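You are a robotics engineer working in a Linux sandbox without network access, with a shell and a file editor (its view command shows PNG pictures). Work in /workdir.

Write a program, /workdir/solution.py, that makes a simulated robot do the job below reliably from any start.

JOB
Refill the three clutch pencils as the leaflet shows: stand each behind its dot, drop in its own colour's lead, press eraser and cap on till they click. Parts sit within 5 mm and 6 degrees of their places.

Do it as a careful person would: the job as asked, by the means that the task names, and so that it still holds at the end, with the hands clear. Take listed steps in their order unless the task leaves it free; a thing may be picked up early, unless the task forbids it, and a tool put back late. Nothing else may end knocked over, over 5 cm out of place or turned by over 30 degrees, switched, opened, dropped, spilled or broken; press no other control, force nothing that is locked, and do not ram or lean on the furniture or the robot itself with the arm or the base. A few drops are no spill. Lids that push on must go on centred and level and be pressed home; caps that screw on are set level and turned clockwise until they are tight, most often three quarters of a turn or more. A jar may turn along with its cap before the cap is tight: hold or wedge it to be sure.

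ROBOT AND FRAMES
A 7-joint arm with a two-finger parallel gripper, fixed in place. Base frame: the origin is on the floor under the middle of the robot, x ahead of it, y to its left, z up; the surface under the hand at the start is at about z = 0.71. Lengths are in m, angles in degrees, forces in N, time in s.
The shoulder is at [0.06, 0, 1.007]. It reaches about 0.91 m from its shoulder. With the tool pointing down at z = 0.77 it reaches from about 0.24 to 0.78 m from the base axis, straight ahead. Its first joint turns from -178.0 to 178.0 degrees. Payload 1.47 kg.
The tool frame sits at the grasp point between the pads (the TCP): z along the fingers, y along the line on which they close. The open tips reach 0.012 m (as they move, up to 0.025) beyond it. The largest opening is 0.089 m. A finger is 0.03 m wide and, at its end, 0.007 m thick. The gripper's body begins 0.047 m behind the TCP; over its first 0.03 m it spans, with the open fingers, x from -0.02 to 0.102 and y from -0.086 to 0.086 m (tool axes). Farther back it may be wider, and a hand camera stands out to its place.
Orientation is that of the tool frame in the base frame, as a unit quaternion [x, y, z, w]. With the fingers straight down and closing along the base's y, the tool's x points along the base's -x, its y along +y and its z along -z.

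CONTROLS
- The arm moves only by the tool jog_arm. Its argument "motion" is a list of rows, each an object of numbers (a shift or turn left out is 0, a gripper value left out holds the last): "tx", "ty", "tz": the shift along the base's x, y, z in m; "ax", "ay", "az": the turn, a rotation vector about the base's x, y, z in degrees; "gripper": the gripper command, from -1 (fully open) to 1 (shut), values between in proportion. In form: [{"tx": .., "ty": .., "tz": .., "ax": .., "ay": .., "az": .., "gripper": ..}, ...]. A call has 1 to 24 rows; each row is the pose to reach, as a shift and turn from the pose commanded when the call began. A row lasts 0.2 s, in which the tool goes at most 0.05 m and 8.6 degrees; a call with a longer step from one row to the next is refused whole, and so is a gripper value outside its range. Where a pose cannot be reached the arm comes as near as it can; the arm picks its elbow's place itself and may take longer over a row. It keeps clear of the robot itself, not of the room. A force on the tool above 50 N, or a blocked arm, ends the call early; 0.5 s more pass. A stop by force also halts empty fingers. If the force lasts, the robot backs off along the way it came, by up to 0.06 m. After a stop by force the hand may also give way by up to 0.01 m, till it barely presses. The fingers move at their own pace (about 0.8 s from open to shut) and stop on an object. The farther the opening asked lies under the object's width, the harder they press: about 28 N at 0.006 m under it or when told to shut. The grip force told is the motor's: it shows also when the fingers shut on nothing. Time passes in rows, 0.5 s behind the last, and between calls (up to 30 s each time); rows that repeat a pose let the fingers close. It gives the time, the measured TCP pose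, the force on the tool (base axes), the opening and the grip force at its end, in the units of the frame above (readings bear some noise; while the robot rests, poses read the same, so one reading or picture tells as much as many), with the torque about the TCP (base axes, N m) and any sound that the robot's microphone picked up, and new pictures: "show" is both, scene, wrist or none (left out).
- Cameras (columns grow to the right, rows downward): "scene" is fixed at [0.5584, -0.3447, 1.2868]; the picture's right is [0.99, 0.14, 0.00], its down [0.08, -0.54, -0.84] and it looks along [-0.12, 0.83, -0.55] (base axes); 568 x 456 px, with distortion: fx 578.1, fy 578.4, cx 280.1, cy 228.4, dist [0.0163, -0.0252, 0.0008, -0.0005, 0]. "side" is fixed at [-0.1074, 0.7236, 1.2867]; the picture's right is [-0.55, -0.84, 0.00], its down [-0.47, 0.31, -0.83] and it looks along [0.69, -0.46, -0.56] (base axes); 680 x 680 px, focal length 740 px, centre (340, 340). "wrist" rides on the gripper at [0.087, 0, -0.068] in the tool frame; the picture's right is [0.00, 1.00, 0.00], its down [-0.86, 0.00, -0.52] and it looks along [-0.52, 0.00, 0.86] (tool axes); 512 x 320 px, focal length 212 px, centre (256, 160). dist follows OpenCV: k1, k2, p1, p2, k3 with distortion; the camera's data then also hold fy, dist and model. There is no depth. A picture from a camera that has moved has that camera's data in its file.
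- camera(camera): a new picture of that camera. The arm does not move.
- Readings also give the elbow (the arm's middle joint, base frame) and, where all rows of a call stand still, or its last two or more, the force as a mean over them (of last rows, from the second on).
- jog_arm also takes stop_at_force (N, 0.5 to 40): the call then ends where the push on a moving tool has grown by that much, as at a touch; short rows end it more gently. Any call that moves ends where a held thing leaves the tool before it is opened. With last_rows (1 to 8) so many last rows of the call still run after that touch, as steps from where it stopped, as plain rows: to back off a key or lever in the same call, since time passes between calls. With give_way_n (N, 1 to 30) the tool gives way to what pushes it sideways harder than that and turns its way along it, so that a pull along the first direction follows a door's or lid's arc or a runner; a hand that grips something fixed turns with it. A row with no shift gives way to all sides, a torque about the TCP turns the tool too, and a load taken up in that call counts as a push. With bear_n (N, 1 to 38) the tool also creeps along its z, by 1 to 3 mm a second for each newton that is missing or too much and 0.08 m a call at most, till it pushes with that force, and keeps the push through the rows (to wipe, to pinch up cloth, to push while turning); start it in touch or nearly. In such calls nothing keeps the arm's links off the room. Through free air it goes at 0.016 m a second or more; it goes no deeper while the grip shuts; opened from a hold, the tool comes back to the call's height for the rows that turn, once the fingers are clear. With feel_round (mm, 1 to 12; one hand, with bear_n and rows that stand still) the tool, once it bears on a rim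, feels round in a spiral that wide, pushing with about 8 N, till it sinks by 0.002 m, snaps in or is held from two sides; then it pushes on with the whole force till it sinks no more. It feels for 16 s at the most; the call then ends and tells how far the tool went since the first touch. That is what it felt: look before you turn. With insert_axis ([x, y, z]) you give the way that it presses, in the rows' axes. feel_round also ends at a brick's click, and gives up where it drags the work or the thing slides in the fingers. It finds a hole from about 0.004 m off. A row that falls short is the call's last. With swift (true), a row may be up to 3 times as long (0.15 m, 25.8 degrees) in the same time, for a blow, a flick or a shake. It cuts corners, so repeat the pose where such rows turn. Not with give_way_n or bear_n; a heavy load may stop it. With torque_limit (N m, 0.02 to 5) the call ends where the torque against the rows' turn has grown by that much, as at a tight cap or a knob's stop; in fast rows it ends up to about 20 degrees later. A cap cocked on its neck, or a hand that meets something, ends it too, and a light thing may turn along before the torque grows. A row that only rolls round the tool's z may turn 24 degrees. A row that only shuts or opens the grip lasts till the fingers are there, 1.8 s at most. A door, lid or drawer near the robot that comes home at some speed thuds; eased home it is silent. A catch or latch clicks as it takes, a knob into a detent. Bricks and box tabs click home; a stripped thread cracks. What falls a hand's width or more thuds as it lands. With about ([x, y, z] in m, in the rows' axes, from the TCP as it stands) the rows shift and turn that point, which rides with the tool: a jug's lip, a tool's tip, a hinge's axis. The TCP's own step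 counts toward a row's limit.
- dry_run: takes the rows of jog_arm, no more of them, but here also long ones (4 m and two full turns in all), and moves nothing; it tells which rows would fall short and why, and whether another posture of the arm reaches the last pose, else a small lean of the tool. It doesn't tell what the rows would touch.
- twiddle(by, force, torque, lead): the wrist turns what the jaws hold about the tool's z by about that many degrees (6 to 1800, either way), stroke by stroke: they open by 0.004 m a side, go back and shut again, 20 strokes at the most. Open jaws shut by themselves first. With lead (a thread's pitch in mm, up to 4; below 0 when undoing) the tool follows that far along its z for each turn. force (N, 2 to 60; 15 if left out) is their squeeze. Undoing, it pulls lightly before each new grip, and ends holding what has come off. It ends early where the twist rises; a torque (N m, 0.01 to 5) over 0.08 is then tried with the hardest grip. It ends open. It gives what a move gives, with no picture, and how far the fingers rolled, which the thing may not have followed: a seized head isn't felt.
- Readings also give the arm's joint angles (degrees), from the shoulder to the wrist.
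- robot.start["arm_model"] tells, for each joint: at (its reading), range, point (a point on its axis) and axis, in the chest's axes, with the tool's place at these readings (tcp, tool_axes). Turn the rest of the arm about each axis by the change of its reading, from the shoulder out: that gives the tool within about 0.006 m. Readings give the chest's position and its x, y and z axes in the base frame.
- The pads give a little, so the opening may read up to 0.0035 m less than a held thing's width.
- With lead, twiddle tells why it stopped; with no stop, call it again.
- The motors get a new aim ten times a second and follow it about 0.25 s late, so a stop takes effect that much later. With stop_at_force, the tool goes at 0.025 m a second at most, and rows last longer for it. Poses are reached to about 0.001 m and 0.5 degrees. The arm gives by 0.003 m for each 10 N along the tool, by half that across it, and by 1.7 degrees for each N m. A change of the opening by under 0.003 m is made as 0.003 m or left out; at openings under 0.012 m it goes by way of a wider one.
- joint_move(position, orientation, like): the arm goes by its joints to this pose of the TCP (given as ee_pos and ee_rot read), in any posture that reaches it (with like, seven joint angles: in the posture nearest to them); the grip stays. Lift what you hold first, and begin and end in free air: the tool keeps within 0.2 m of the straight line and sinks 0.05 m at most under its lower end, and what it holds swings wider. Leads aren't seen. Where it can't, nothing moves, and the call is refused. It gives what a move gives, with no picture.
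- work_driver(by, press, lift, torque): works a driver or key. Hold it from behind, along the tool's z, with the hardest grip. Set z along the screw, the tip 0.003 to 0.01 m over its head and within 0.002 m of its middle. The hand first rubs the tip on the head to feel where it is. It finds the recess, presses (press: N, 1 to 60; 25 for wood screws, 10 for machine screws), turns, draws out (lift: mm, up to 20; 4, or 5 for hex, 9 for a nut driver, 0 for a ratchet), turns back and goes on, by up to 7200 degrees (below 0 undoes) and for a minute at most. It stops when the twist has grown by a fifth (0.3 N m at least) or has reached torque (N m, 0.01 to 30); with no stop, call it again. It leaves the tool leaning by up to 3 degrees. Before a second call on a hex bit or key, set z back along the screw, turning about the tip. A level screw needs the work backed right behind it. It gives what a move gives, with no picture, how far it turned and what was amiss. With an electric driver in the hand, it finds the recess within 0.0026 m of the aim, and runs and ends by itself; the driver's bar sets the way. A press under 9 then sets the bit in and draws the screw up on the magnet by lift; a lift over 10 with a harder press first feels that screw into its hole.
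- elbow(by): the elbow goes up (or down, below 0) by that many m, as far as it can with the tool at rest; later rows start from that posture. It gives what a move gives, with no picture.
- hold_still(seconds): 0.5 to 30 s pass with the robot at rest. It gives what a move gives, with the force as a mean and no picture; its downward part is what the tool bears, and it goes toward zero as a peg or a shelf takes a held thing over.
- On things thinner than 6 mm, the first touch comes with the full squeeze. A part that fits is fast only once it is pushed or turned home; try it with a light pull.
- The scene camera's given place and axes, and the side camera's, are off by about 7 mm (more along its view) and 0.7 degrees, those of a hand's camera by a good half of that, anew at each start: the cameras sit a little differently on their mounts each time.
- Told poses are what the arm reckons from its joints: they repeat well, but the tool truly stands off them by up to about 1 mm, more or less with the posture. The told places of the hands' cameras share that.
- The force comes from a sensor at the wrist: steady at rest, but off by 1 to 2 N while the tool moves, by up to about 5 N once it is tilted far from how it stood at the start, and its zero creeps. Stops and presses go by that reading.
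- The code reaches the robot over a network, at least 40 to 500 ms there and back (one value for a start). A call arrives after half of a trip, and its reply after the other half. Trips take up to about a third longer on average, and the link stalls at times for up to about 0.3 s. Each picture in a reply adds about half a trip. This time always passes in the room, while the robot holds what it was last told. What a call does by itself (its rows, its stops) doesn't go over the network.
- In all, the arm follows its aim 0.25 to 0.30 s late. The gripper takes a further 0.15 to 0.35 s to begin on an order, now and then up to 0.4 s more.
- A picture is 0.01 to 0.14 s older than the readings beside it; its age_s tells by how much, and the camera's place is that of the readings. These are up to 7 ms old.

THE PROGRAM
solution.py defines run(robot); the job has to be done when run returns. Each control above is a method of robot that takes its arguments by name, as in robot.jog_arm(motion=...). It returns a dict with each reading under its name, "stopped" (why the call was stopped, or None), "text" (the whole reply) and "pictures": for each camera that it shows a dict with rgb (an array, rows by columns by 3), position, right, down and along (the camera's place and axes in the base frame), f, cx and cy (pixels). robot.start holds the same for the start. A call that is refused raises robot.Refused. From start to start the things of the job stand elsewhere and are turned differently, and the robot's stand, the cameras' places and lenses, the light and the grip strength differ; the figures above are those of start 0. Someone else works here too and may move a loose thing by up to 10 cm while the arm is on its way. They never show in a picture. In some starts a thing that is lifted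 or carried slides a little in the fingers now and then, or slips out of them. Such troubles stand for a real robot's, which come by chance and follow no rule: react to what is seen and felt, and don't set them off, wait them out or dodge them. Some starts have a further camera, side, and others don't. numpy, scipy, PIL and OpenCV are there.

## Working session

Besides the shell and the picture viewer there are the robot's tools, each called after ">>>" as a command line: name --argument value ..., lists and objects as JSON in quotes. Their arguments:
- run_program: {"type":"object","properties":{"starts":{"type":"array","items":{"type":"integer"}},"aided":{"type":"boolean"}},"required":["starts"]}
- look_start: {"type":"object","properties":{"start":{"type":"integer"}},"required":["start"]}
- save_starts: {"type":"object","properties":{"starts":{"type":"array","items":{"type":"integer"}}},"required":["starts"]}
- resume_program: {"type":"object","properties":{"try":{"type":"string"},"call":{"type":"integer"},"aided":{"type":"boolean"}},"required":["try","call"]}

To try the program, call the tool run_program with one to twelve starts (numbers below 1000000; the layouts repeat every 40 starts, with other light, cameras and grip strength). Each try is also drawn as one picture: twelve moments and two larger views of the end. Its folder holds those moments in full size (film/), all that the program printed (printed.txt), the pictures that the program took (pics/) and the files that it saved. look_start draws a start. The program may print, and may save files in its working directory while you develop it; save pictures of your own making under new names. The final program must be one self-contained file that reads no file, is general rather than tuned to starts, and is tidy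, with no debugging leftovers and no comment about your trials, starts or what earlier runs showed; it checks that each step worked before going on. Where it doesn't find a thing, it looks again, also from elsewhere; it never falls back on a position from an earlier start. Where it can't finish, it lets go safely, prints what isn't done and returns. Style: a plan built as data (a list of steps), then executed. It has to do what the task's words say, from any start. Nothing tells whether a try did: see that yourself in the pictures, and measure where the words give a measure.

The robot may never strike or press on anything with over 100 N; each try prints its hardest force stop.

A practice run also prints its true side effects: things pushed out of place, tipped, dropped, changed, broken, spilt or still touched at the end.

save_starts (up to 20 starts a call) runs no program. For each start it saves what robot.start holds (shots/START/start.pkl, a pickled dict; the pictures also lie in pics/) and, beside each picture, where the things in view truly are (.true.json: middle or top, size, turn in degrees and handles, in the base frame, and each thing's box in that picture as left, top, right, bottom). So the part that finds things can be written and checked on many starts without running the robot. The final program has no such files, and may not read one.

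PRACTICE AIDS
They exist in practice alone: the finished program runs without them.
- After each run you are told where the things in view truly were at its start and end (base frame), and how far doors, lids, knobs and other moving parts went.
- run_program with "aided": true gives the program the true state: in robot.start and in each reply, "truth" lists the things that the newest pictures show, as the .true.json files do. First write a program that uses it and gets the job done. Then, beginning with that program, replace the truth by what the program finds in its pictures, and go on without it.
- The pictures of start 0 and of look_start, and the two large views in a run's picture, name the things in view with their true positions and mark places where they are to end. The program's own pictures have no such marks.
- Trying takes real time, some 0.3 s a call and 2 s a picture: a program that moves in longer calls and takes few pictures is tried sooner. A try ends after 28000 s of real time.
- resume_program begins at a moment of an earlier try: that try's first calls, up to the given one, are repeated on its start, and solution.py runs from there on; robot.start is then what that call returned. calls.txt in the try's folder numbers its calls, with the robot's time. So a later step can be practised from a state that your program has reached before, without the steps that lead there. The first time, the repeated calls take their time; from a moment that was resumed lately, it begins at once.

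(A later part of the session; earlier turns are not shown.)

```bash
cd /workdir && ls src tmp | head -100 && diff -r src tmp/src_v038; cmp solution.py tmp/final_v038.py && echo same
```

```text
src:
0_doc.txt
__pycache__
a_geometry.py
b_kinematics.py
c_shapes.py
d_arm.py
devlog.py
e_views.py
e_vision.py
e_world.py
f_planner.py
g_worker.py
h_plan.py

tmp:
a.png
b.png
before_wrap.py
cal.pkl
cal1.py
cal2.py
cap2.py
cap3.py
cap4.py
cap5.py
capS.pkl
capset.py
cls.py
cover.py
cover2.py
cover3.py
dev_v037.py
dl.py
draw.py
e.png
e1.py
e2.py
e3.py
e4.py
e5.py
e6.py
ed.py
ers.py
final_v032.py
final_v035.py
final_v038.py
fl.py
found.pkl
hand1.py
lay0.png
lay1.png
layouts.py
leaf.py
leaf2.py
lg.py
lg.sh
lw.py
m164.png
m164b.png
m164c.png
mont.py
ov.py
overlay.py
overview.py
p.png
p1.py
p2.py
p3.py
p4.py
p5.py
p6.py
pic.py
prof.py
recs.py
recview.py
rv.py
show.py
slides.py
src_v027
src_v031
src_v032
src_v035
src_v038
src_v1
t.py
t113.py
t113b.py
t123.py
t125.py
t150.py
t164.py
t164b.py
t193.py
t193b.py
t204.py
t34.py
t34b.py
t34c.py
t34d.py
diff -r src/e_world.py tmp/src_v038/e_world.py
149c149
<         upright = [(level, [Pose(UP * level, np.eye(3))]) for level in (table, rack, rest)]
---
>         upright = [(level, [Pose(UP * level, np.eye(3))]) for level in (table, rack)]
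151,152c151
<             return ways[:3] + upright + [(level, [Pose(UP * (level + LENGTH[kind]), turn((0, 1, 0), 180))])
<                                          for level in (table, rack, rest)]
---
>             return ways[:3] + upright[:1] + [(table, [Pose(UP * (table + LENGTH[kind]), turn((0, 1, 0), 180))])]
160,161c159,160
<         """Whether it is an eraser that stands free, and not in a hole; pictures hardly tell on which end."""
<         return part.kind == "eraser" and not part.lying and part.middle[2] > self.ground(part.middle) + 5 * MM
---
>         """Whether it is an eraser that stands on the bare table; pictures hardly tell on which end."""
>         return part.kind == "eraser" and not part.lying and not self.support(part.middle)
same
```

```bash
cd /workdir && cat src/e_world.py
```

```text
from e_vision import *


# --------------------------------------------------------------------------- the things on the table

TABLE = 0.71
WORK_AREA = np.array([0.45, 0.35, TABLE]), 0.6
MAP_CELL = 4 * MM


def lying_pose(kind, middle, yaw):
    return Pose(middle - heading(yaw) * LENGTH[kind] / 2, np.column_stack([heading(yaw + 90), UP, heading(yaw)]))


def map_cells(points):
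    return ((points - WORK_AREA[0] + WORK_AREA[1])[:, :2] / MAP_CELL).astype(np.int32)


def nearest_views(views, point, others, count=4):
    seeing = [view for view in views if view.sees(point[None], view.depth(others))[0]]
    return sorted(seeing or views, key=lambda view: length(view.pose.pos - point))[:count]


def lightness(view, points):
    return np.median(sample(view.hsv[2], view.project(points)))


def hollowness(view, cap):
    """Above 0 where the end at the cap's origin looks open: dark in the light that the paint absorbs, and rimmed."""
    out = unit(np.cross(cap.axis, np.cross(view.pose.pos - cap.middle, cap.axis)))

    def colour(heights, angles, radii):
        points = [cap.at(h * MM) + turn(cap.axis, a) @ out * r * MM for h, a, r in product(heights, angles, radii)]
        return np.median(sample(view.rgb, view.project(np.array(points))), 0) + 2

    sides, absorbed = (75, 90, 105, 255, 270, 285), 1 if cap.colour == "pink" else 0
    dark = colour([0], range(0, 360, 30), (2, 3.5)) / colour((7, 12, 16, 21), (-30, -10, 10, 30), [7])
    rimmed = colour([0], sides, (2.5, 3.5)).sum() / colour([0], sides, [5.5]).sum()
    return math.log(0.2 / (dark[absorbed] * rimmed ** 2))


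def right_way(thing, views, others):
    """Above 0 where a pencil's dark grip or a cap's mouth is at the end that its pose says, else below 0."""
    verdict = 0.0
    for way, sign in ((thing, 1), (thing.reversed(), -1)):
        if thing.kind == "pencil":
            grip, barrel = (pencil.pose.to_world(np.outer((0.03, 0.04, 0.05), UP)) for pencil in (way, way.reversed()))
            signs = [lightness(view, barrel) / (lightness(view, grip) + 1) - 1
                     for view in views if view.sees(np.vstack([grip, barrel]), view.depth(others)).all()]
        elif thing.kind == "cap":
            signs = [0.35 * hollowness(view, way) for view in views
                     if 0.4 < unit(way.middle - view.pose.pos) @ way.axis < 0.93
                     and view.sees(np.array([way.at(0), way.middle + UP * RADIUS["cap"]]), view.depth(others)).all()]
        else:
            signs = []
        verdict += sign * np.clip(np.median(signs), -0.5, 0.5) if signs else 0.0
    return verdict


class Scene:
    """Where the things are, as the pictures have shown."""

    def __init__(self):
        self.things, self.table = [], TABLE
        self.dots, self.fitted, self.margins = [], [], np.ones((1, 1))

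    def get(self, kind, colour=None):
        return next((thing for thing in self.things if (thing.kind, thing.colour) == (kind, colour)), None)

    def loose(self, kind, colour):
        return [thing for thing in self.without(*self.fitted) if (thing.kind, thing.colour) == (kind, colour)]

    def without(self, *things):
        return [thing for thing in self.things if thing not in things]

    def forget(self, *things):
        self.things = self.without(*things)

    def support(self, point):
        """The fixture whose plate is under the point, or None."""
        for thing in filter(None, map(self.get, ("stand", "rack", "rest"))):
            if np.all(np.abs(thing.pose.to_local(point)[:2]) < thing.pieces[0].corners.max(0)[:2]):
                return thing
        return None

    def ground(self, point):
        """The height of the table or plate under the point."""
        under = self.support(point)
        return under.pose.pos[2] + under.pieces[0].corners[:, 2].max() if under else self.table

    def laid_down(self, part):
        """The part as it lies once it has been let go just over the table."""
        middle = np.r_[part.middle[:2], self.table + RADIUS[part.kind]]
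        return part.posed(lying_pose(part.kind, middle, bearing(part.axis)))

    def find_fixture(self, kind, views):
        others = [thing for thing in self.things if thing.kind in FIXTURES and thing.kind != kind]
        poses = [Pose(UP * self.table, turn(UP, yaw)) for yaw in range(0, 360, 4)]
        score, thing = Search(views, others, *WORK_AREA, 3 * MM).find(kind, None, poses)[0]
        thing, share = fit(thing, views, others, ON_TABLE)
        if score < 0.3 or share < 0.25:
            return False
        self.things = self.without(self.get(kind)) + [thing]
        return True

    def on_stand(self, hole, row=HOLE_ROW):
        return self.get("stand").pose.to_world(np.array([50 * (hole - 1), row, 56]) * MM)

    def read_dots(self, views):
        """Sets the colour of the dot in front of each hole; tells whether all three are plain to see."""
        dots = np.array([self.on_stand(hole, DOT_ROW) for hole in range(3)])
        seen = {colour: np.median([sample(view.shade(colour), view.project(dots)) for view in views], 0)
                for colour in COLOURS}
        self.dots = max(permutations(COLOURS), key=lambda order: sum(seen[c][hole] for hole, c in enumerate(order)))
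        return all(seen[colour][hole] > 0.3 for hole, colour in enumerate(self.dots))

    def add_rest(self):
        """The rest is under the pencils that lie well above the table."""
        pencils = [thing for thing in self.things if thing.kind == "pencil" and thing.middle[2] > self.table + 0.02]
        if pencils:
            nose = -unit(sum(pencil.axis * np.sign(pencil.axis @ pencils[0].axis) for pencil in pencils))
            middle = np.mean([pencil.at(66 * MM) for pencil in pencils], 0)
            self.things.append(Thing("rest", None, Pose(np.r_[middle[:2], self.table], turn(UP, bearing(nose)))))

    def map_table(self, views):
        """Notes how far each point of the table is from its edge and from things that aren't of the job."""
        search = Search(views, self.things, *WORK_AREA, MAP_CELL)
        known = cv2.medianBlur((search.plane("wood", self.table) > 0.3).astype(np.uint8), 3)
        for thing in self.things:
            foot = cv2.convexHull(map_cells(thing.pose.to_world(thing.corners)))
            cv2.polylines(cv2.fillConvexPoly(known, foot, 1), [foot], True, 1, 6)
        self.margins = cv2.distanceTransform(known, cv2.DIST_L2, 5) * MAP_CELL

    def margin(self, points):
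        """The least distance from the table's edge and from unknown things of those points that are low over it."""
        cells = np.clip(map_cells(points[points[:, 2] < self.table + 0.1]), 0, len(self.margins) - 1)
        return float(self.margins[cells[:, 1], cells[:, 0]].min(initial=1.0))

    def resting_poses(self, kind):
        """The ways in which a loose part may rest: the height of the ground under it, and its poses."""
        def lying(level):
            step = {"pencil": 6, "lead": 4}.get(kind, 20)
            return [lying_pose(kind, UP * (level + RADIUS[kind]), yaw) for yaw in range(0, 180, step)]

        table, rack, rest, stand = self.table + np.array([0, 11, 8, 56]) * MM
        ways = [(level, lying(level)) for level in (table, rack, rest, stand)]
        if kind == "pencil":
            return [(rest, lying(table + 21 * MM))] + ways if self.get("rest") else [(table, lying(table + 21 * MM))]
        upright = [(level, [Pose(UP * level, np.eye(3))]) for level in (table, rack, rest)]
        if kind == "eraser":
            return ways[:3] + upright + [(level, [Pose(UP * (level + LENGTH[kind]), turn((0, 1, 0), 180))])
                                         for level in (table, rack, rest)]
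        return ways + upright

    def bears(self, thing, level):
        """Whether the ground under the thing is at that level."""
        return any(abs(self.ground(thing.middle + 3 * MM * heading(a)) - level) < 3 * MM for a in range(0, 360, 60))

    def balances(self, part):
        """Whether it is an eraser that stands free, and not in a hole; pictures hardly tell on which end."""
        return part.kind == "eraser" and not part.lying and part.middle[2] > self.ground(part.middle) + 5 * MM

    def racked(self, kind, colour):
        """A part of the kind in each of the rack's places for it."""
        y, z = {"lead": (50, 11), "eraser": (0, 5), "cap": (-50, 11)}[kind]
        return [Thing(kind, colour, Pose(self.get("rack").pose.to_world(np.array([x, y, z]) * MM), np.eye(3)))
                for x in (-45, 0, 45)]

    def places(self, kind, colour, views, others, middle, reach, cell, count):
        """The likeliest places of a loose part, best first, each with the best guesses of how it rests there."""
        search = Search(views, others, middle, reach, cell, ("leaflet", "stand") if kind == "eraser" else ("leaflet",))
        found, places, tabletop = [], [], kind != "eraser" or search.near_wood(self.table + 0.03)
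        for level, poses in self.resting_poses(kind):
            found += [(score, thing) for score, thing in search.find(kind, colour, poses, count, tabletop)
                      if score > 0.25 and self.bears(thing, level)]
        if kind != "pencil":
            near = [thing for thing in self.racked(kind, colour) if length((thing.middle - middle)[:2]) < reach]
            found += [(1.0, thing) for thing in near if likeness(thing, views, others) > 0.25]
        for _, thing in sorted(found, key=lambda pair: -pair[0]):
            place = next((p for p in places if length(p[0].middle - thing.middle) < 3 * MM + LENGTH[kind] / 2), None)
            if place:
                place.append(thing)
            else:
                places.append([thing])
        return [place[:5] for place in places[:count]]

    def judge(self, guesses, views, others, likely_axis=(0, 0, 0)):
        """The merit and fitted pose of the best guess, either way round; one that is sunk in a solid has no merit."""
        results = []
        for guess in guesses:
            for way in (guess, guess.reversed()) if guess.lying or guess.kind == "cap" else (guess,):
                way, merit = match(way, views, others, LOOSE)
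                merit *= all(other.distance(way.pose.to_world(way.corners)) > -1.5 * MM
                             for other in others if other.kind in ("stand", "leaflet", "pencil"))
                rare = way.axis[2] < -0.6 or self.balances(way)
                sense = right_way(way, views, others) + 0.2 * (way.axis @ likely_axis - rare)
                results.append((merit + 0.3 * sense, merit, way))
        return max(results, key=lambda result: result[0])[1:]

    def find_loose(self, kind, colour, views, count=1):
        """Adds up to that many parts of the kind that the views show."""
        places = self.places(kind, colour, views, self.things, *WORK_AREA, 2 * MM, 3 * count)
        judged = [self.judge(place, nearest_views(views, place[0].middle, self.things), self.things)
                  for place in places]
        log("  loose", kind, colour, *["%.2f %s z%.0f" % (m, (t.middle * 1000).round(), t.axis[2]) for m, t in judged if m > 0.3])  # dev
        self.things += [thing for merit, thing in sorted(judged, key=lambda pair: -pair[0])[:count] if merit > 0.4]

    def find_parts(self, kind, colour, views):
        """Adds the loose parts of the kind and colour that the views show; of erasers, the doubtful ones too."""
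        if kind == "lead":
            tubes = self.racked(kind, colour)
            near = nearest_views(views, tubes[1].top, self.things)
            lead, share = max((fit(tube, near, self.things, SEATED) for tube in tubes), key=lambda pair: pair[1])
            if share > 0.35:
                return self.things.append(lead)
        return self.find_loose(kind, colour, views, 4 if kind == "eraser" else 1)

    def examine(self, thing, views, likely_axis):
        """Sets the pose of a loose part by close views; tells whether it is still there."""
        others, reach = self.without(thing), LENGTH[thing.kind] / 2 + 0.03
        places = self.places(thing.kind, thing.colour, views, others, thing.middle, reach, MM, 2)
        merit, near = self.judge([thing] + [guess for place in places for guess in place], views, others, likely_axis)
        there = merit > 0.45 or merit > 0.25 and shows_bare(near, views, others, 0.4)
        if there:
            thing.pose = near.pose
        log("  examine", thing, merit, thing.middle * 1000, "yaw %.0f z %.2f" % (bearing(thing.axis), thing.axis[2]), "rw", right_way(thing, views, others))  # dev
        return there
```

```bash
cd /workdir && cat src/g_worker.py
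```

```text
from f_planner import *


# --------------------------------------------------------------------------- moving and looking

EMPTY = 2 * MM


class Slipped(Trouble):
    """The part has left the fingers."""

    def __init__(self, part):
        super().__init__(f"{part} slipped out of the fingers")
        self.part = part


class Blocked(Trouble):
    """The hand didn't get to a station."""


class Missing(Trouble):
    """No search has shown the part within reach of the fingers."""


class Mover:
    """Takes the hand, and the part in it, from station to station."""

    def __init__(self, robot):
        self.arm, self.camera, self.scene = Arm(robot), Camera(robot.start), Scene()
        self.planner = Planner(robot.start, self.camera, self.scene)
        self.held, self.last_seen = None, {}

    @property
    def load(self):
        """The held part, in the world."""
        return self.held.posed(self.arm.pose.carrying(self.held.pose))

    @property
    def cloud(self):
        return self.planner.cloud(self.arm.opening, self.held)

    def check_hold(self):
        if self.held and self.arm.opening < EMPTY:
            lost, self.held = self.load, None
            self.last_seen[lost.kind, lost.colour] = lost.middle
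            raise Slipped(lost)

    def move(self, pose, step=0.03, stop_at_force=None):
        stopped = self.arm.move(pose, step, stop_at_force)
        self.check_hold()
        return stopped

    def open(self, opening):
        if self.held or abs(self.arm.opening - opening) > 2 * MM:
            self.held = None
            self.arm.grip(opening)

    def rise(self):
        above = self.planner.above(self.arm.pose, self.cloud)
        if above.pos[2] > self.arm.pose.pos[2] + 0.04:
            self.move(self.arm.pose.shifted(UP * 0.03), 0.01)
        if above.pos[2] > self.arm.pose.pos[2] + 3 * MM:
            self.move(above)

    def give_up(self, station, why):
        self.planner.shunned.append(station.pose)
        raise Blocked(why)

    def swing(self, pose, posture):
        """One leg of a route; in short pieces where the robot finds no way for the whole of it."""
        if not self.arm.swing(pose, posture):
            postures = np.linspace(self.arm.joints, posture, 6)[1:]
            for piece, like in zip(self.planner.kinematics.forward(postures)[2][:-1] + [pose], postures):
                if not self.arm.swing(piece, like):
                    self.move(piece)
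                self.check_hold()
        self.check_hold()

    def arrive(self, station, pose):
        miss = self.arm.pose.seeing(pose)
        if length(miss.pos) > 0.01 or length(turn_vector(miss.rot)) > 5:
            self.give_up(station, "the arm found no way there")

    def travel(self, station):
        """Goes up, and over to the pose above the station."""
        self.rise()
        dev_drop(self, 0)  # dev
        way = self.planner.route(self.arm.joints, station.posture, self.cloud)
        for posture in way:
            self.swing(station.above if posture is way[-1] else self.planner.kinematics.forward(posture)[2][0], posture)
        dev_drop(self, 1)  # dev
        self.arrive(station, station.above)

    def go_low(self, line):
        """Follows the line low over the table as far as there is room; gives the poses that it has gone through."""
        way = self.planner.low_way(line, self.cloud)
        log("  low way", len(way), len(line), way and way[-1].to_world(self.cloud)[:, 2].min() * 1000 - 710)  # dev
        if way:
            self.move(way[0], 0.01)
            self.arm.follow(way[1:])
            self.check_hold()
        return way

    def carry(self, station):
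        """Takes the held part to over the station, as far as possible by a low way."""
        line = self.planner.line_to(station, self.arm.pose, self.arm.joints)
        way = self.go_low(line)
        if len(way) == len(line):
            self.arrive(station, way[-1])
        else:
            self.travel(station)

    def lower(self, station, pose, step=0.03):
        """Goes through free air to a pose near the station."""
        if length(pose.pos - self.arm.pose.pos) > MM:
            self.move(pose, step, 8)
        if length(pose.pos - self.arm.pose.pos) > 2.5 * MM:
            log("  short by", (pose.pos - self.arm.pose.pos) * 1000)  # dev
            self.give_up(station, "the hand met something or fell short")

    def shoot(self):
        rgb = self.arm.picture()
        self.check_hold()
        dump(sys._getframe(1).f_code.co_name, View(self.camera, rgb, self.arm.pose, self.arm.opening), self.scene.things, self.held)  # dev
        return View(self.camera, rgb, self.arm.pose, self.arm.opening, self.held)

    def shoot_from(self, stations):
        """Pictures from those of the stations that the hand gets to."""
        views = []
        for station in filter(None, stations):
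            try:
                self.travel(station)
                self.open(WIDE_OPEN)
                self.lower(station, station.pose)
                views.append(self.shoot())
            except Trouble:
                log("  no view:", sys.exc_info()[1])  # dev
                self.rise()
        return views

    def look(self, target, distance, angles, floor=0.02):
        """Pictures of the target from about those bearings (0 is from beyond it) and elevations."""
        outward = self.planner.outward(target)
        return self.shoot_from(self.planner.viewpoint(target, outward + side, height, distance, floor)
                               for side, height in angles)

    def look_round(self, target, turned=0):
        return self.look(np.r_[target[:2], self.scene.table + 0.03], 0.26,
                         ((110 + turned, 60), (180 + turned, 80), (-110 + turned, 60)), 0.12)

    def sweep(self, bearings, reach=0.45):
        """Pictures from high above the table."""
        hub = np.r_[self.planner.kinematics.shoulder[:2], self.scene.table + 0.45]
        poses = [pose_with(self.camera.mount.pos, hub + heading(b) * reach, hand_axes(b, 40)) for b in bearings]
        return self.shoot_from(self.planner.station(pose, WIDE_OPEN)[1] for pose in poses)


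# --------------------------------------------------------------------------- finding things

class Finder(Mover):
    """Keeps the scene up to date."""

    SWEEPS = ((45, 75, 15), (60, 30, 0, 90), (105, -15, -45))

    def __init__(self, robot):
        super().__init__(robot)
        self.undisturbed, self.parked = [], None

    def find_fixtures(self):
        """Finds the stand, the leaflet and the rack from above; gives the views."""
        views = []
        for bearings in self.SWEEPS:
            views += self.sweep(bearings)
            found = {kind: bool(views) and self.scene.find_fixture(kind, views)
                     for kind in ("stand", "leaflet", "rack")}
            if all(found.values()):
                break
        if not (found["stand"] and found["rack"]):
            raise Trouble("the stand or the rack isn't to be seen")
        return views

    def survey(self):
        scene = self.scene
        scene.things = []
        sweeps, stand = self.find_fixtures(), scene.get("stand")
        close = self.look(stand.at(0.056), 0.2, ((180, 60), (110, 55), (40, 70), (0, 90), (-40, 70), (-110, 55)), 0.115)
        exact, miss = calibrate(self.camera, sweeps + close, stand)
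        log("calibrated", miss, (self.camera.mount.pos - self.camera.told_mount.pos) * 1000, exact.pose.pos * 1000)  # dev
        sweeps, close = ([View(self.camera, v.raw, v.tool, v.opening) for v in views] for views in (sweeps, close))
        stand.pose, scene.table = exact.pose, exact.pose.pos[2]
        if miss > 0.6 or not scene.read_dots(close or sweeps):
            raise Trouble("the stand's dots aren't clear")
        scene.find_fixture("leaflet", sweeps)
        views = sweeps + self.look_round(scene.get("rack").pose.pos)
        scene.find_fixture("rack", views)
        for colour in COLOURS:
            scene.find_loose("pencil", colour, views)
        scene.add_rest()
        for kind, colour in list(product(("lead", "cap"), COLOURS)) + [("eraser", None)]:
            scene.find_parts(kind, colour, views)
        scene.map_table(views)
        self.undisturbed = [thing for thing in scene.things
                            if thing.kind in ("pencil", "lead") and thing.middle[2] > scene.table + 0.02]

    def search(self, kind, colour, effort):
        """Looks anew for a part: where it was last, then all over the table and from other sides."""
        log("  search", kind, colour, effort)  # dev
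        places = [self.last_seen.get((kind, colour), self.scene.get("rack").pose.pos)]
        if effort:
            places += [thing.pose.pos for thing in self.scene.things if thing.kind in ("stand", "rack", "rest")]
        views = self.sweep(self.SWEEPS[min(effort, 2) - 1]) if effort else []
        for place in places:
            views += self.look_round(place, 45 * effort)
        if effort == 1 and views:
            self.scene.find_fixture("rack", views)
        self.scene.find_parts(kind, colour, views)

    def confirm(self, part):
        """Whether a part is there, by close pictures unless it is a long one that hasn't left its holder."""
        if part in self.undisturbed:
            return True
        along = bearing(part.axis) - self.planner.outward(part.middle) if part.lying else 0
        if part.kind == "cap" and part.lying:
            views = self.look(part.middle, 0.12, ((along, 42), (along + 180, 42)))
        else:
            height = 70 if part.lying else 50
            views = self.look(part.middle, 0.12 + LENGTH[part.kind], ((along + 90, height), (along - 90, height)))
        return bool(views) and self.scene.examine(part, views, part.axis * (part is self.parked))

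    def miss(self, part):
        self.last_seen[part.kind, part.colour] = part.middle
        self.scene.forget(part)

    def locate(self, kind, colour):
        """Yields the parts of the kind and colour that are there, searching ever more widely."""
        for effort in range(4):
            for part in self.scene.loose(kind, colour):
                if self.confirm(part):
                    yield part
                else:
                    self.miss(part)
            if effort < 3:
                self.search(kind, colour, effort)


# --------------------------------------------------------------------------- taking things and laying them down

def following(pose, old, new):
    """The hand's pose, shifted and turned about the vertical as the part has been."""
    height = (pose.to_world((0, 0, 0.02)) - old.pose.pos) @ old.axis
    spin = turn(UP, bearing(new.axis) - bearing(old.axis)) if old.lying else np.eye(3)
    return Pose(new.at(height) + spin @ (pose.pos - old.at(height)), spin @ pose.rot)


def between_pads(held, opening):
    """The part as the closing fingers have set it: in the middle, and square to them."""
    size = LENGTH[held.kind]
    lengthwise = size < 0.04 and opening > (size + 2 * RADIUS[held.kind]) / 2
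    axis = held.axis * ([0, 1, 0] if lengthwise else [1, 0, 1])
    height = size / 2 if lengthwise else np.clip(((0, 0, 0.02) - held.pose.pos) @ held.axis, 0, size)
    rot = shortest_turn(held.axis, axis) @ held.pose.rot
    return held.posed(pose_with((0, 0, height), held.at(height) * [1, 0, 1], rot))


class Handler(Finder):
    """Picks parts up, by way of a clear spot where they lie awkwardly."""

    def last_look(self, part, station):
        """Hovers over the part; gives the pose for taking it as it lies now, if the fingers have room there."""
        hover = station.pose.shifted(UP * 0.03)
        roomy = self.planner.room(hover, self.planner.cloud(0.04), [part]) > 0
        self.open(max(0.04 * roomy, station.opening))
        self.lower(station, hover)
        views, others = [self.shoot()], self.scene.without(part)
        if not views[0].sees(part.middle[None], views[0].depth(others))[0]:
            log("  last look blind")  # dev
            return station.pose
        near, merit = match(part, views, others, NUDGED, (6, 4, 3, 2))
        log("  last look", merit, (near.middle - part.middle) * 1000, wrap(bearing(near.axis) - bearing(part.axis)) * part.lying)  # dev
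        if length(near.middle - part.middle) > 5 * MM or not (merit > 0.3 or shows_bare(near, views, others, 0.3)):
            self.miss(part)
            raise Trouble(f"{part} isn't where it was")
        pose, part.pose = following(station.pose, part, near), near.pose
        room = self.planner.room(pose, self.planner.cloud(station.opening), [part])
        return pose if room > -0.5 * MM else station.pose

    def pick(self, part, station):
        self.travel(station)
        pose = self.last_look(part, station)
        self.open(station.opening)
        self.lower(station, pose.shifted(UP * 0.016))
        self.lower(station, pose.shifted(UP * 0.004), 0.002)
        ground, tips = self.scene.ground(part.middle), pose.to_world(self.cloud)[:, 2].min()
        if tips < self.planner.lowest_grip(part) + 0.9 * MM:
            touched = self.move(pose.shifted(UP * (ground - tips - 2.7 * MM)), MM, 2.5)
            error = touched * (tips - ground + self.arm.pose.pos[2] - pose.pos[2])
            log("  touch", touched, error * 1000, (self.arm.pose.pos - pose.pos) * 1000)  # dev
            if error > 2 * MM:
                self.give_up(station, f"the fingers came down on something beside {part}")
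            part.pose = part.pose.shifted(UP * error)
        else:
            self.lower(station, pose, MM)
        self.arm.grip(0.0)
        log("  gripped", part, self.arm.opening * 1000, (self.arm.pose.pos - pose.pos) * 1000)  # dev
        if self.arm.opening < EMPTY:
            self.open(station.opening)
            self.miss(part)
            raise Trouble(f"the fingers missed {part}")
        self.held = between_pads(part.posed(self.arm.pose.seeing(part.pose)), self.arm.opening)
        self.scene.forget(part)

    def park(self):
        """Lays the held part down on bare table."""
        station = self.planner.parking(self.held, self.arm.opening, self.arm.pose.pos)
        if not station:
            raise Trouble(f"there is no room to lay {self.held} down")
        log("  park at", station.pose.pos * 1000)  # dev
        self.carry(station)
        self.move(station.pose.shifted(UP * 0.008), 0.005, 5)
        if not self.move(station.pose.shifted(UP * -0.006), MM, 2.5):
            self.give_up(station, "there is no table under the hand")
        self.parked = self.scene.laid_down(self.load)
        self.open(station.opening)
        self.scene.things.insert(0, self.parked)
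        self.rise()

    def choose(self, kind, colour, seat, ignore):
        """A part that the fingers have room at, the station for taking it, and whether it can be set in as taken."""
        for part in self.locate(kind, colour):
            fitting = not self.scene.balances(part) and self.planner.fitting_grasp(part, seat, ignore)
            station = fitting or self.planner.spare_grasp(part)
            log("  grasp", part, station and ("fitting" if fitting else "spare", "lean %.0f" % upright_lean(part.posed(station.pose.seeing(part.pose))), round(station.opening * 1000), station.posture.round()))  # dev
            if station:
                return part, station, bool(fitting)
        raise Missing(f"no {colour or 'further'} {kind} is to be seen where the fingers can take it")

    def fetch(self, kind, colour, seat, ignore):
        """Takes a part so that it can be set in at the seat."""
        for _ in range(3):
            part, station, fitting = self.choose(kind, colour, seat, ignore)
            self.pick(part, station)
            if fitting and abs(self.held.axis[1]) < 0.5:
                return
            self.park()
        raise Trouble(f"{part} can't be taken the right way round")


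# --------------------------------------------------------------------------- putting the pencils together

@dataclass
class Joint:
    """How a part goes in: from what depth on it has entered, how deep it is taken, and how far off it still enters.

    To aim by pictures, they have to show the opening and what is under it, down to `sight`.
    """
    entered: float
    depth: float
    play: float
    sight: float = 15 * MM


JOINTS = {"pencil": Joint(15 * MM, 44 * MM, 2.5 * MM), "lead": Joint(10 * MM, 38 * MM, 2 * MM),
          "eraser": Joint(3.5 * MM, 6 * MM, 1.2 * MM), "cap": Joint(6 * MM, 24 * MM, 1.5 * MM, 30 * MM)}
# Where to try for the opening, in steps of the play: toward the camera, which sees depth worst, and across.
TRIES = ((0, 0), (1, 0), (-1, 0), (0, 1), (0, -1), (2, 0), (-2, 0), (1.3, 1.3), (-1.3, -1.3), (1.3, -1.3), (-1.3, 1.3))
PRESSES = (5, 10, 17, 25, 33, 40)
# A held part's ends tell most about its pose; its width, a doubtful sign of its distance, counts in a second round.
HOLD_TRUSTS = ((0.003, 0.3), (1.0, 1.0))


def carry_along(things, old, new):
    """Moves the things as what bears them has moved, from the old pose to the new one."""
    for thing in things:
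        thing.pose = new.carrying(old.seeing(thing.pose))


class Fitter(Handler):
    """Brings parts into their places."""

    def __init__(self, robot):
        super().__init__(robot)
        self.pencils, self.target, self.stand_in_doubt = {}, None, False

    def mouth(self, kind, hole):
        """The middle of the opening that a part of the kind goes into; for a cap, of the eraser's top."""
        if kind == "pencil":
            return self.scene.on_stand(hole)
        return self.pencils[hole].top + UP * (kind == "cap") * (LENGTH["eraser"] - JOINTS["eraser"].depth)

    def seat(self, kind, hole):
        return self.mouth(kind, hole) - UP * JOINTS[kind].depth

    def stack(self, hole):
        """The parts that are already in or on the pencil's place."""
        return [thing for thing in self.scene.fitted if length((thing.middle - self.scene.on_stand(hole))[:2]) < 0.02]

    def find_stand_again(self):
        """Sets the pose of the stand, and of all that is in it, by new pictures."""
        old = self.scene.get("stand")
        if not self.scene.find_fixture("stand", self.sweep(self.SWEEPS[0]) + self.look_round(old.pose.pos)):
            raise Trouble("the stand isn't to be seen")
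        stand = self.scene.get("stand")
        stand.pose = fit(stand, self.look_round(stand.pose.pos, 45), [], ON_TABLE, (4, 3, 2))[0].pose
        log("  stand moved", (stand.pose.pos - old.pose.pos) * 1000)  # dev
        carry_along(self.scene.fitted, old.pose, stand.pose)
        self.stand_in_doubt = False

    def look_at_top(self, part):
        return self.look(part.top, 0.17, ((130, 40), (-130, 40))) or self.look_round(part.top)

    def measure(self, hole):
        """Sets the lean of a pencil, which any touch may change, by new pictures; tells whether they show it."""
        pencil = self.pencils[hole]
        upright = pencil.posed(Pose(self.seat("pencil", hole), np.eye(3)))
        near = self.seen_in_place(upright, self.look_at_top(pencil), pencil)
        if near:
            carry_along(self.stack(hole), pencil.pose, near.pose)
        return bool(near)

    def hovers(self, station, mouth):
        """A pose over the opening, two for pictures beside that, and whether these show the opening past the hand."""
        joint, (_, aside, ahead) = JOINTS[self.held.kind], station.pose.rot.T
        points, blank, blind = np.linspace(mouth, mouth - UP * joint.sight, 3), np.zeros(self.camera.rays.shape), None
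        for back, height in product((0, 0.03, 0.06, 0.1), (0.012, 0.02, 0.03, 0.045, 0.07)):
            over = station.pose.shifted(UP * (joint.depth + height))
            sides = [over.shifted(way * 0.022 * aside - back * ahead) for way in (1, -1)]
            if all(self.planner.room(pose, self.cloud) > 2 * MM and self.planner.reaches(pose)
                   for pose in sides + [over]):
                views = [View(self.camera, blank, side, self.arm.opening, self.held) for side in sides]
                if all(view.sees(points, view.depth([])).all() for view in views):
                    log("  hover", back * 1000, height * 1000)  # dev
                    return over, sides, True
                blind = blind or (over, sides, False)
        return blind or self.give_up(station, "the hand has no room over the opening")

    def settle_hold(self, views, trust):
        """Sets the pose of the held part, which may have slid between the pads, by the views."""
        held = Thing(self.held.kind, self.held.colour or "any", self.held.pose)
        pads = held.at(((0, 0, 0.02) - held.pose.pos) @ held.axis)
        frame = np.column_stack([np.cross((0, 1, 0), held.axis), (0, 1, 0), held.axis])
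        near, share = fit(held, [view.from_tool() for view in views], [], Slack((0.7, 0.4, 2), (0.4, 2, 0), frame),
                          (12, 8, 5, 3, 2), pads, trust)
        log("  in hand", share, "tip", (near.pose.pos - held.pose.pos) @ frame * 1000, "lean", upright_lean(near) - upright_lean(held))  # dev
        if share > 0.3:
            self.held = self.held.posed(near.pose)

    def aim(self, station, hole, trust):
        """Goes over the opening; sets the held part's pose and the target under it by pictures from either side."""
        self.target, views = self.mouth(self.held.kind, hole), []
        over, sides, shown = self.hovers(station, self.target)
        self.travel(station)
        for side in sides:
            self.lower(station, side)
            views.append(self.shoot())
        self.settle_hold(views, trust)
        if shown:
            base = self.scene.get("stand") if self.held.kind == "pencil" else self.pencils[hole]
            near, share = fit(base, views, self.scene.without(base), STANDING, pivot=base.at(0.022))
            shift = near.pose.to_world(base.pose.to_local(self.target)) - self.target
            log("  base", share, "moved", shift * 1000, "off hole", (self.target + shift - self.scene.on_stand(hole)) * 1000)  # dev
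            if share < 0.2 or length(shift) > 6 * MM:
                self.stand_in_doubt = True
                raise Trouble(f"{base} isn't where it was")
            self.target = self.target + shift * (share > 0.45)
        self.lower(station, over)

    def depth(self):
        """How far the lower end of the held part is under the target."""
        return self.target[2] - self.load.pose.pos[2]

    def at_depth(self, depth):
        return self.arm.pose.shifted(UP * (self.depth() - depth))

    def tap(self, station):
        """Feels for the opening with the lower end of the held part; tells whether that has gone in."""
        joint, side = JOINTS[self.held.kind], bearing(np.cross(station.pose.rot[:, 1], -UP))
        rot, clear, clicks = hand_axes(side, upright_lean(self.held)), 3 * MM + joint.play, self.arm.clicks
        for toward, aside in TRIES:
            spot = self.target + joint.play * (toward * heading(side) + aside * heading(side + 90))
            pose = pose_with(self.held.pose.pos, spot, rot)
            self.move(pose.shifted(UP * clear), 0.004, 4)
            self.move(pose.shifted(UP * -(joint.entered + 2 * MM)), MM, 2.5)
            log("  tap", toward, aside, "depth", self.depth() * 1000, "off", (self.load.pose.pos - spot)[:2] * 1000)  # dev
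            if self.depth() > joint.entered or self.arm.clicks > clicks:
                return True
            clear = max(clear, 3 * MM - self.depth())
            self.move(self.at_depth(-clear), 0.004)
        return False

    def enter(self, hole):
        """Brings the lower end of the held part into its opening."""
        rounds = list(HOLD_TRUSTS)
        for _ in range(8):
            station = rounds and self.planner.setting(self.held, self.seat(self.held.kind, hole), self.stack(hole))[1]
            if not station:
                break
            log("  setting", station.posture.round(), "side %.0f" % bearing(np.cross(station.pose.rot[:, 1], -UP)))  # dev
            try:
                self.aim(station, hole, rounds[0])
            except Blocked:
                log("  blocked:", sys.exc_info()[1])  # dev
                continue
            if self.tap(station):
                return
            self.planner.shunned.append(station.pose)
            rounds.pop(0)
        if not rounds:
            self.stand_in_doubt = True
            self.held = self.held.reversed() if self.held.kind == "cap" else self.held
        raise Trouble(f"{self.held} doesn't go in")

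    def put_in(self, kind, colour, hole, finish):
        """Fetches a part, enters it, finishes the stroke and lets go.

        A part that slips out over its opening may have landed in it, and is left to the step's own check; a lead, which
        can't be seen in there, only if it had already entered.
        """
        if self.stand_in_doubt:
            self.find_stand_again()
        if kind != "pencil":
            self.measure(hole)
        self.fetch(kind, colour, self.seat(kind, hole), self.stack(hole))
        try:
            self.go_low(self.planner.line_toward(self.scene.get("stand"), self.arm.pose))
            self.enter(hole)
            finish()
            part = self.load
            log("  released at depth", self.depth() * 1000)  # dev
        except Slipped as slip:
            part, off = slip.part, slip.part.pose.pos - self.mouth(kind, hole)
            if length(off[:2]) > 0.012 or (kind == "lead" and off[2] > -MM):
                raise
            print(slip)
        self.open(2 * RADIUS[kind] + 12 * MM)
        return part

    def press(self, home, clicks):
        """Pushes ever harder toward the pose till there has been a further click, or nothing is under the hand."""
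        for force in PRESSES:
            if self.arm.clicks > clicks or not self.move(home.shifted(UP * -(5 + 0.4 * force) * MM), MM, force):
                break
            log("  press", force, (self.arm.pose.pos - home.pos) * 1000)  # dev

    def push_from_above(self, part, clicks):
        """Feels for the part's top with the shut fingertips, and presses on it."""
        poses = [(0.0, pose_with((0, 0, fingertip(0)), part.top, hand_axes(side, 0))) for side in range(0, 360, 15)]
        stack = [thing for thing in self.scene.things if thing.distance(part.top[None]) < 0.015]
        station = cheapest(poses, lambda pose: self.planner.station(pose, 0.0, None, stack))[1]
        if not station:
            raise Trouble("the fingers have no room to press")
        self.travel(station)
        self.open(0.0)
        if not self.move(station.pose.shifted(UP * -2 * MM), 1.5 * MM, 2.5):
            self.last_seen[part.kind, part.colour] = part.middle
            raise Trouble(f"{part} isn't on the pencil")
        self.press(station.pose, clicks)

    def seen_in_place(self, part, views, *instead_of):
        """The part as the views show it about where it should stand, or None."""
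        near, merit = match(part, views, self.scene.without(part, *instead_of), STANDING, pivot=part.at(0.022))
        log("  in place?", part, merit, (near.top - part.top) * 1000)  # dev
        return near if merit > 0.4 else None


class Worker(Fitter):
    """Does the steps of the plan."""

    def add(self, part):
        self.scene.things.append(part)
        self.scene.fitted.append(part)

    def stand_pencil(self, kind, hole):
        def finish():
            self.move(self.at_depth(JOINTS[kind].depth - 4 * MM), 0.003, 5)
            self.move(self.arm.pose.shifted(UP * -0.008), MM, 3)

        self.put_in(kind, self.scene.dots[hole], hole, finish)
        self.pencils[hole] = pencil = Thing(kind, self.scene.dots[hole], Pose(self.seat(kind, hole), np.eye(3)))
        self.add(pencil)
        if not self.measure(hole):
            self.scene.forget(self.scene.fitted.pop())
            raise Trouble(f"{pencil} doesn't stand in its hole")

    def drop_lead(self, kind, hole):
        def finish():
            self.move(self.at_depth(JOINTS[kind].depth), 0.002, 3)

        lead = self.put_in(kind, self.scene.dots[hole], hole, finish)
        self.move(self.arm.pose.shifted(UP * 0.02), 0.01)
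        left = likeness(lead, [self.shoot()], self.scene.things)
        log("  lead left", left)  # dev
        if left > 0.5:
            raise Trouble(f"{lead} sticks out of its pencil")

    def press_on(self, kind, hole):
        colour, clicks = self.scene.dots[hole] if kind == "cap" else None, self.arm.clicks
        self.put_in(kind, colour, hole, lambda: self.press(self.at_depth(JOINTS[kind].depth), clicks))
        part = Thing(kind, colour, Pose(self.seat(kind, hole), np.eye(3)))
        if self.arm.clicks == clicks:
            self.push_from_above(part, clicks)
        if self.arm.clicks == clicks:
            raise Trouble(f"{part} doesn't click")
        self.add(part)

    def look_over(self):
        caps = [thing for thing in self.scene.fitted if thing.kind == "cap"]
        views = [view for cap in caps[:1] for view in self.look_at_top(cap)]
        for cap in caps:
            if not self.seen_in_place(cap, views) and not self.seen_in_place(cap, self.look_at_top(cap)):
                raise Trouble(f"{cap} isn't to be seen on its pencil")

    def tidy_up(self):
        """Lays down what the hand holds, if need be right under it, and takes the hand clear."""
        for _ in range(4):
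            try:
                if self.held:
                    self.park()
            except Trouble:
                log("  tidy:", sys.exc_info()[1])  # dev
                continue
        if self.held:
            self.arm.move(self.arm.pose.shifted(UP * -0.3), 0.005, 3)
            self.last_seen[self.held.kind, self.held.colour] = self.load.middle
            self.open(self.arm.opening + 0.01)
        self.rise()
```

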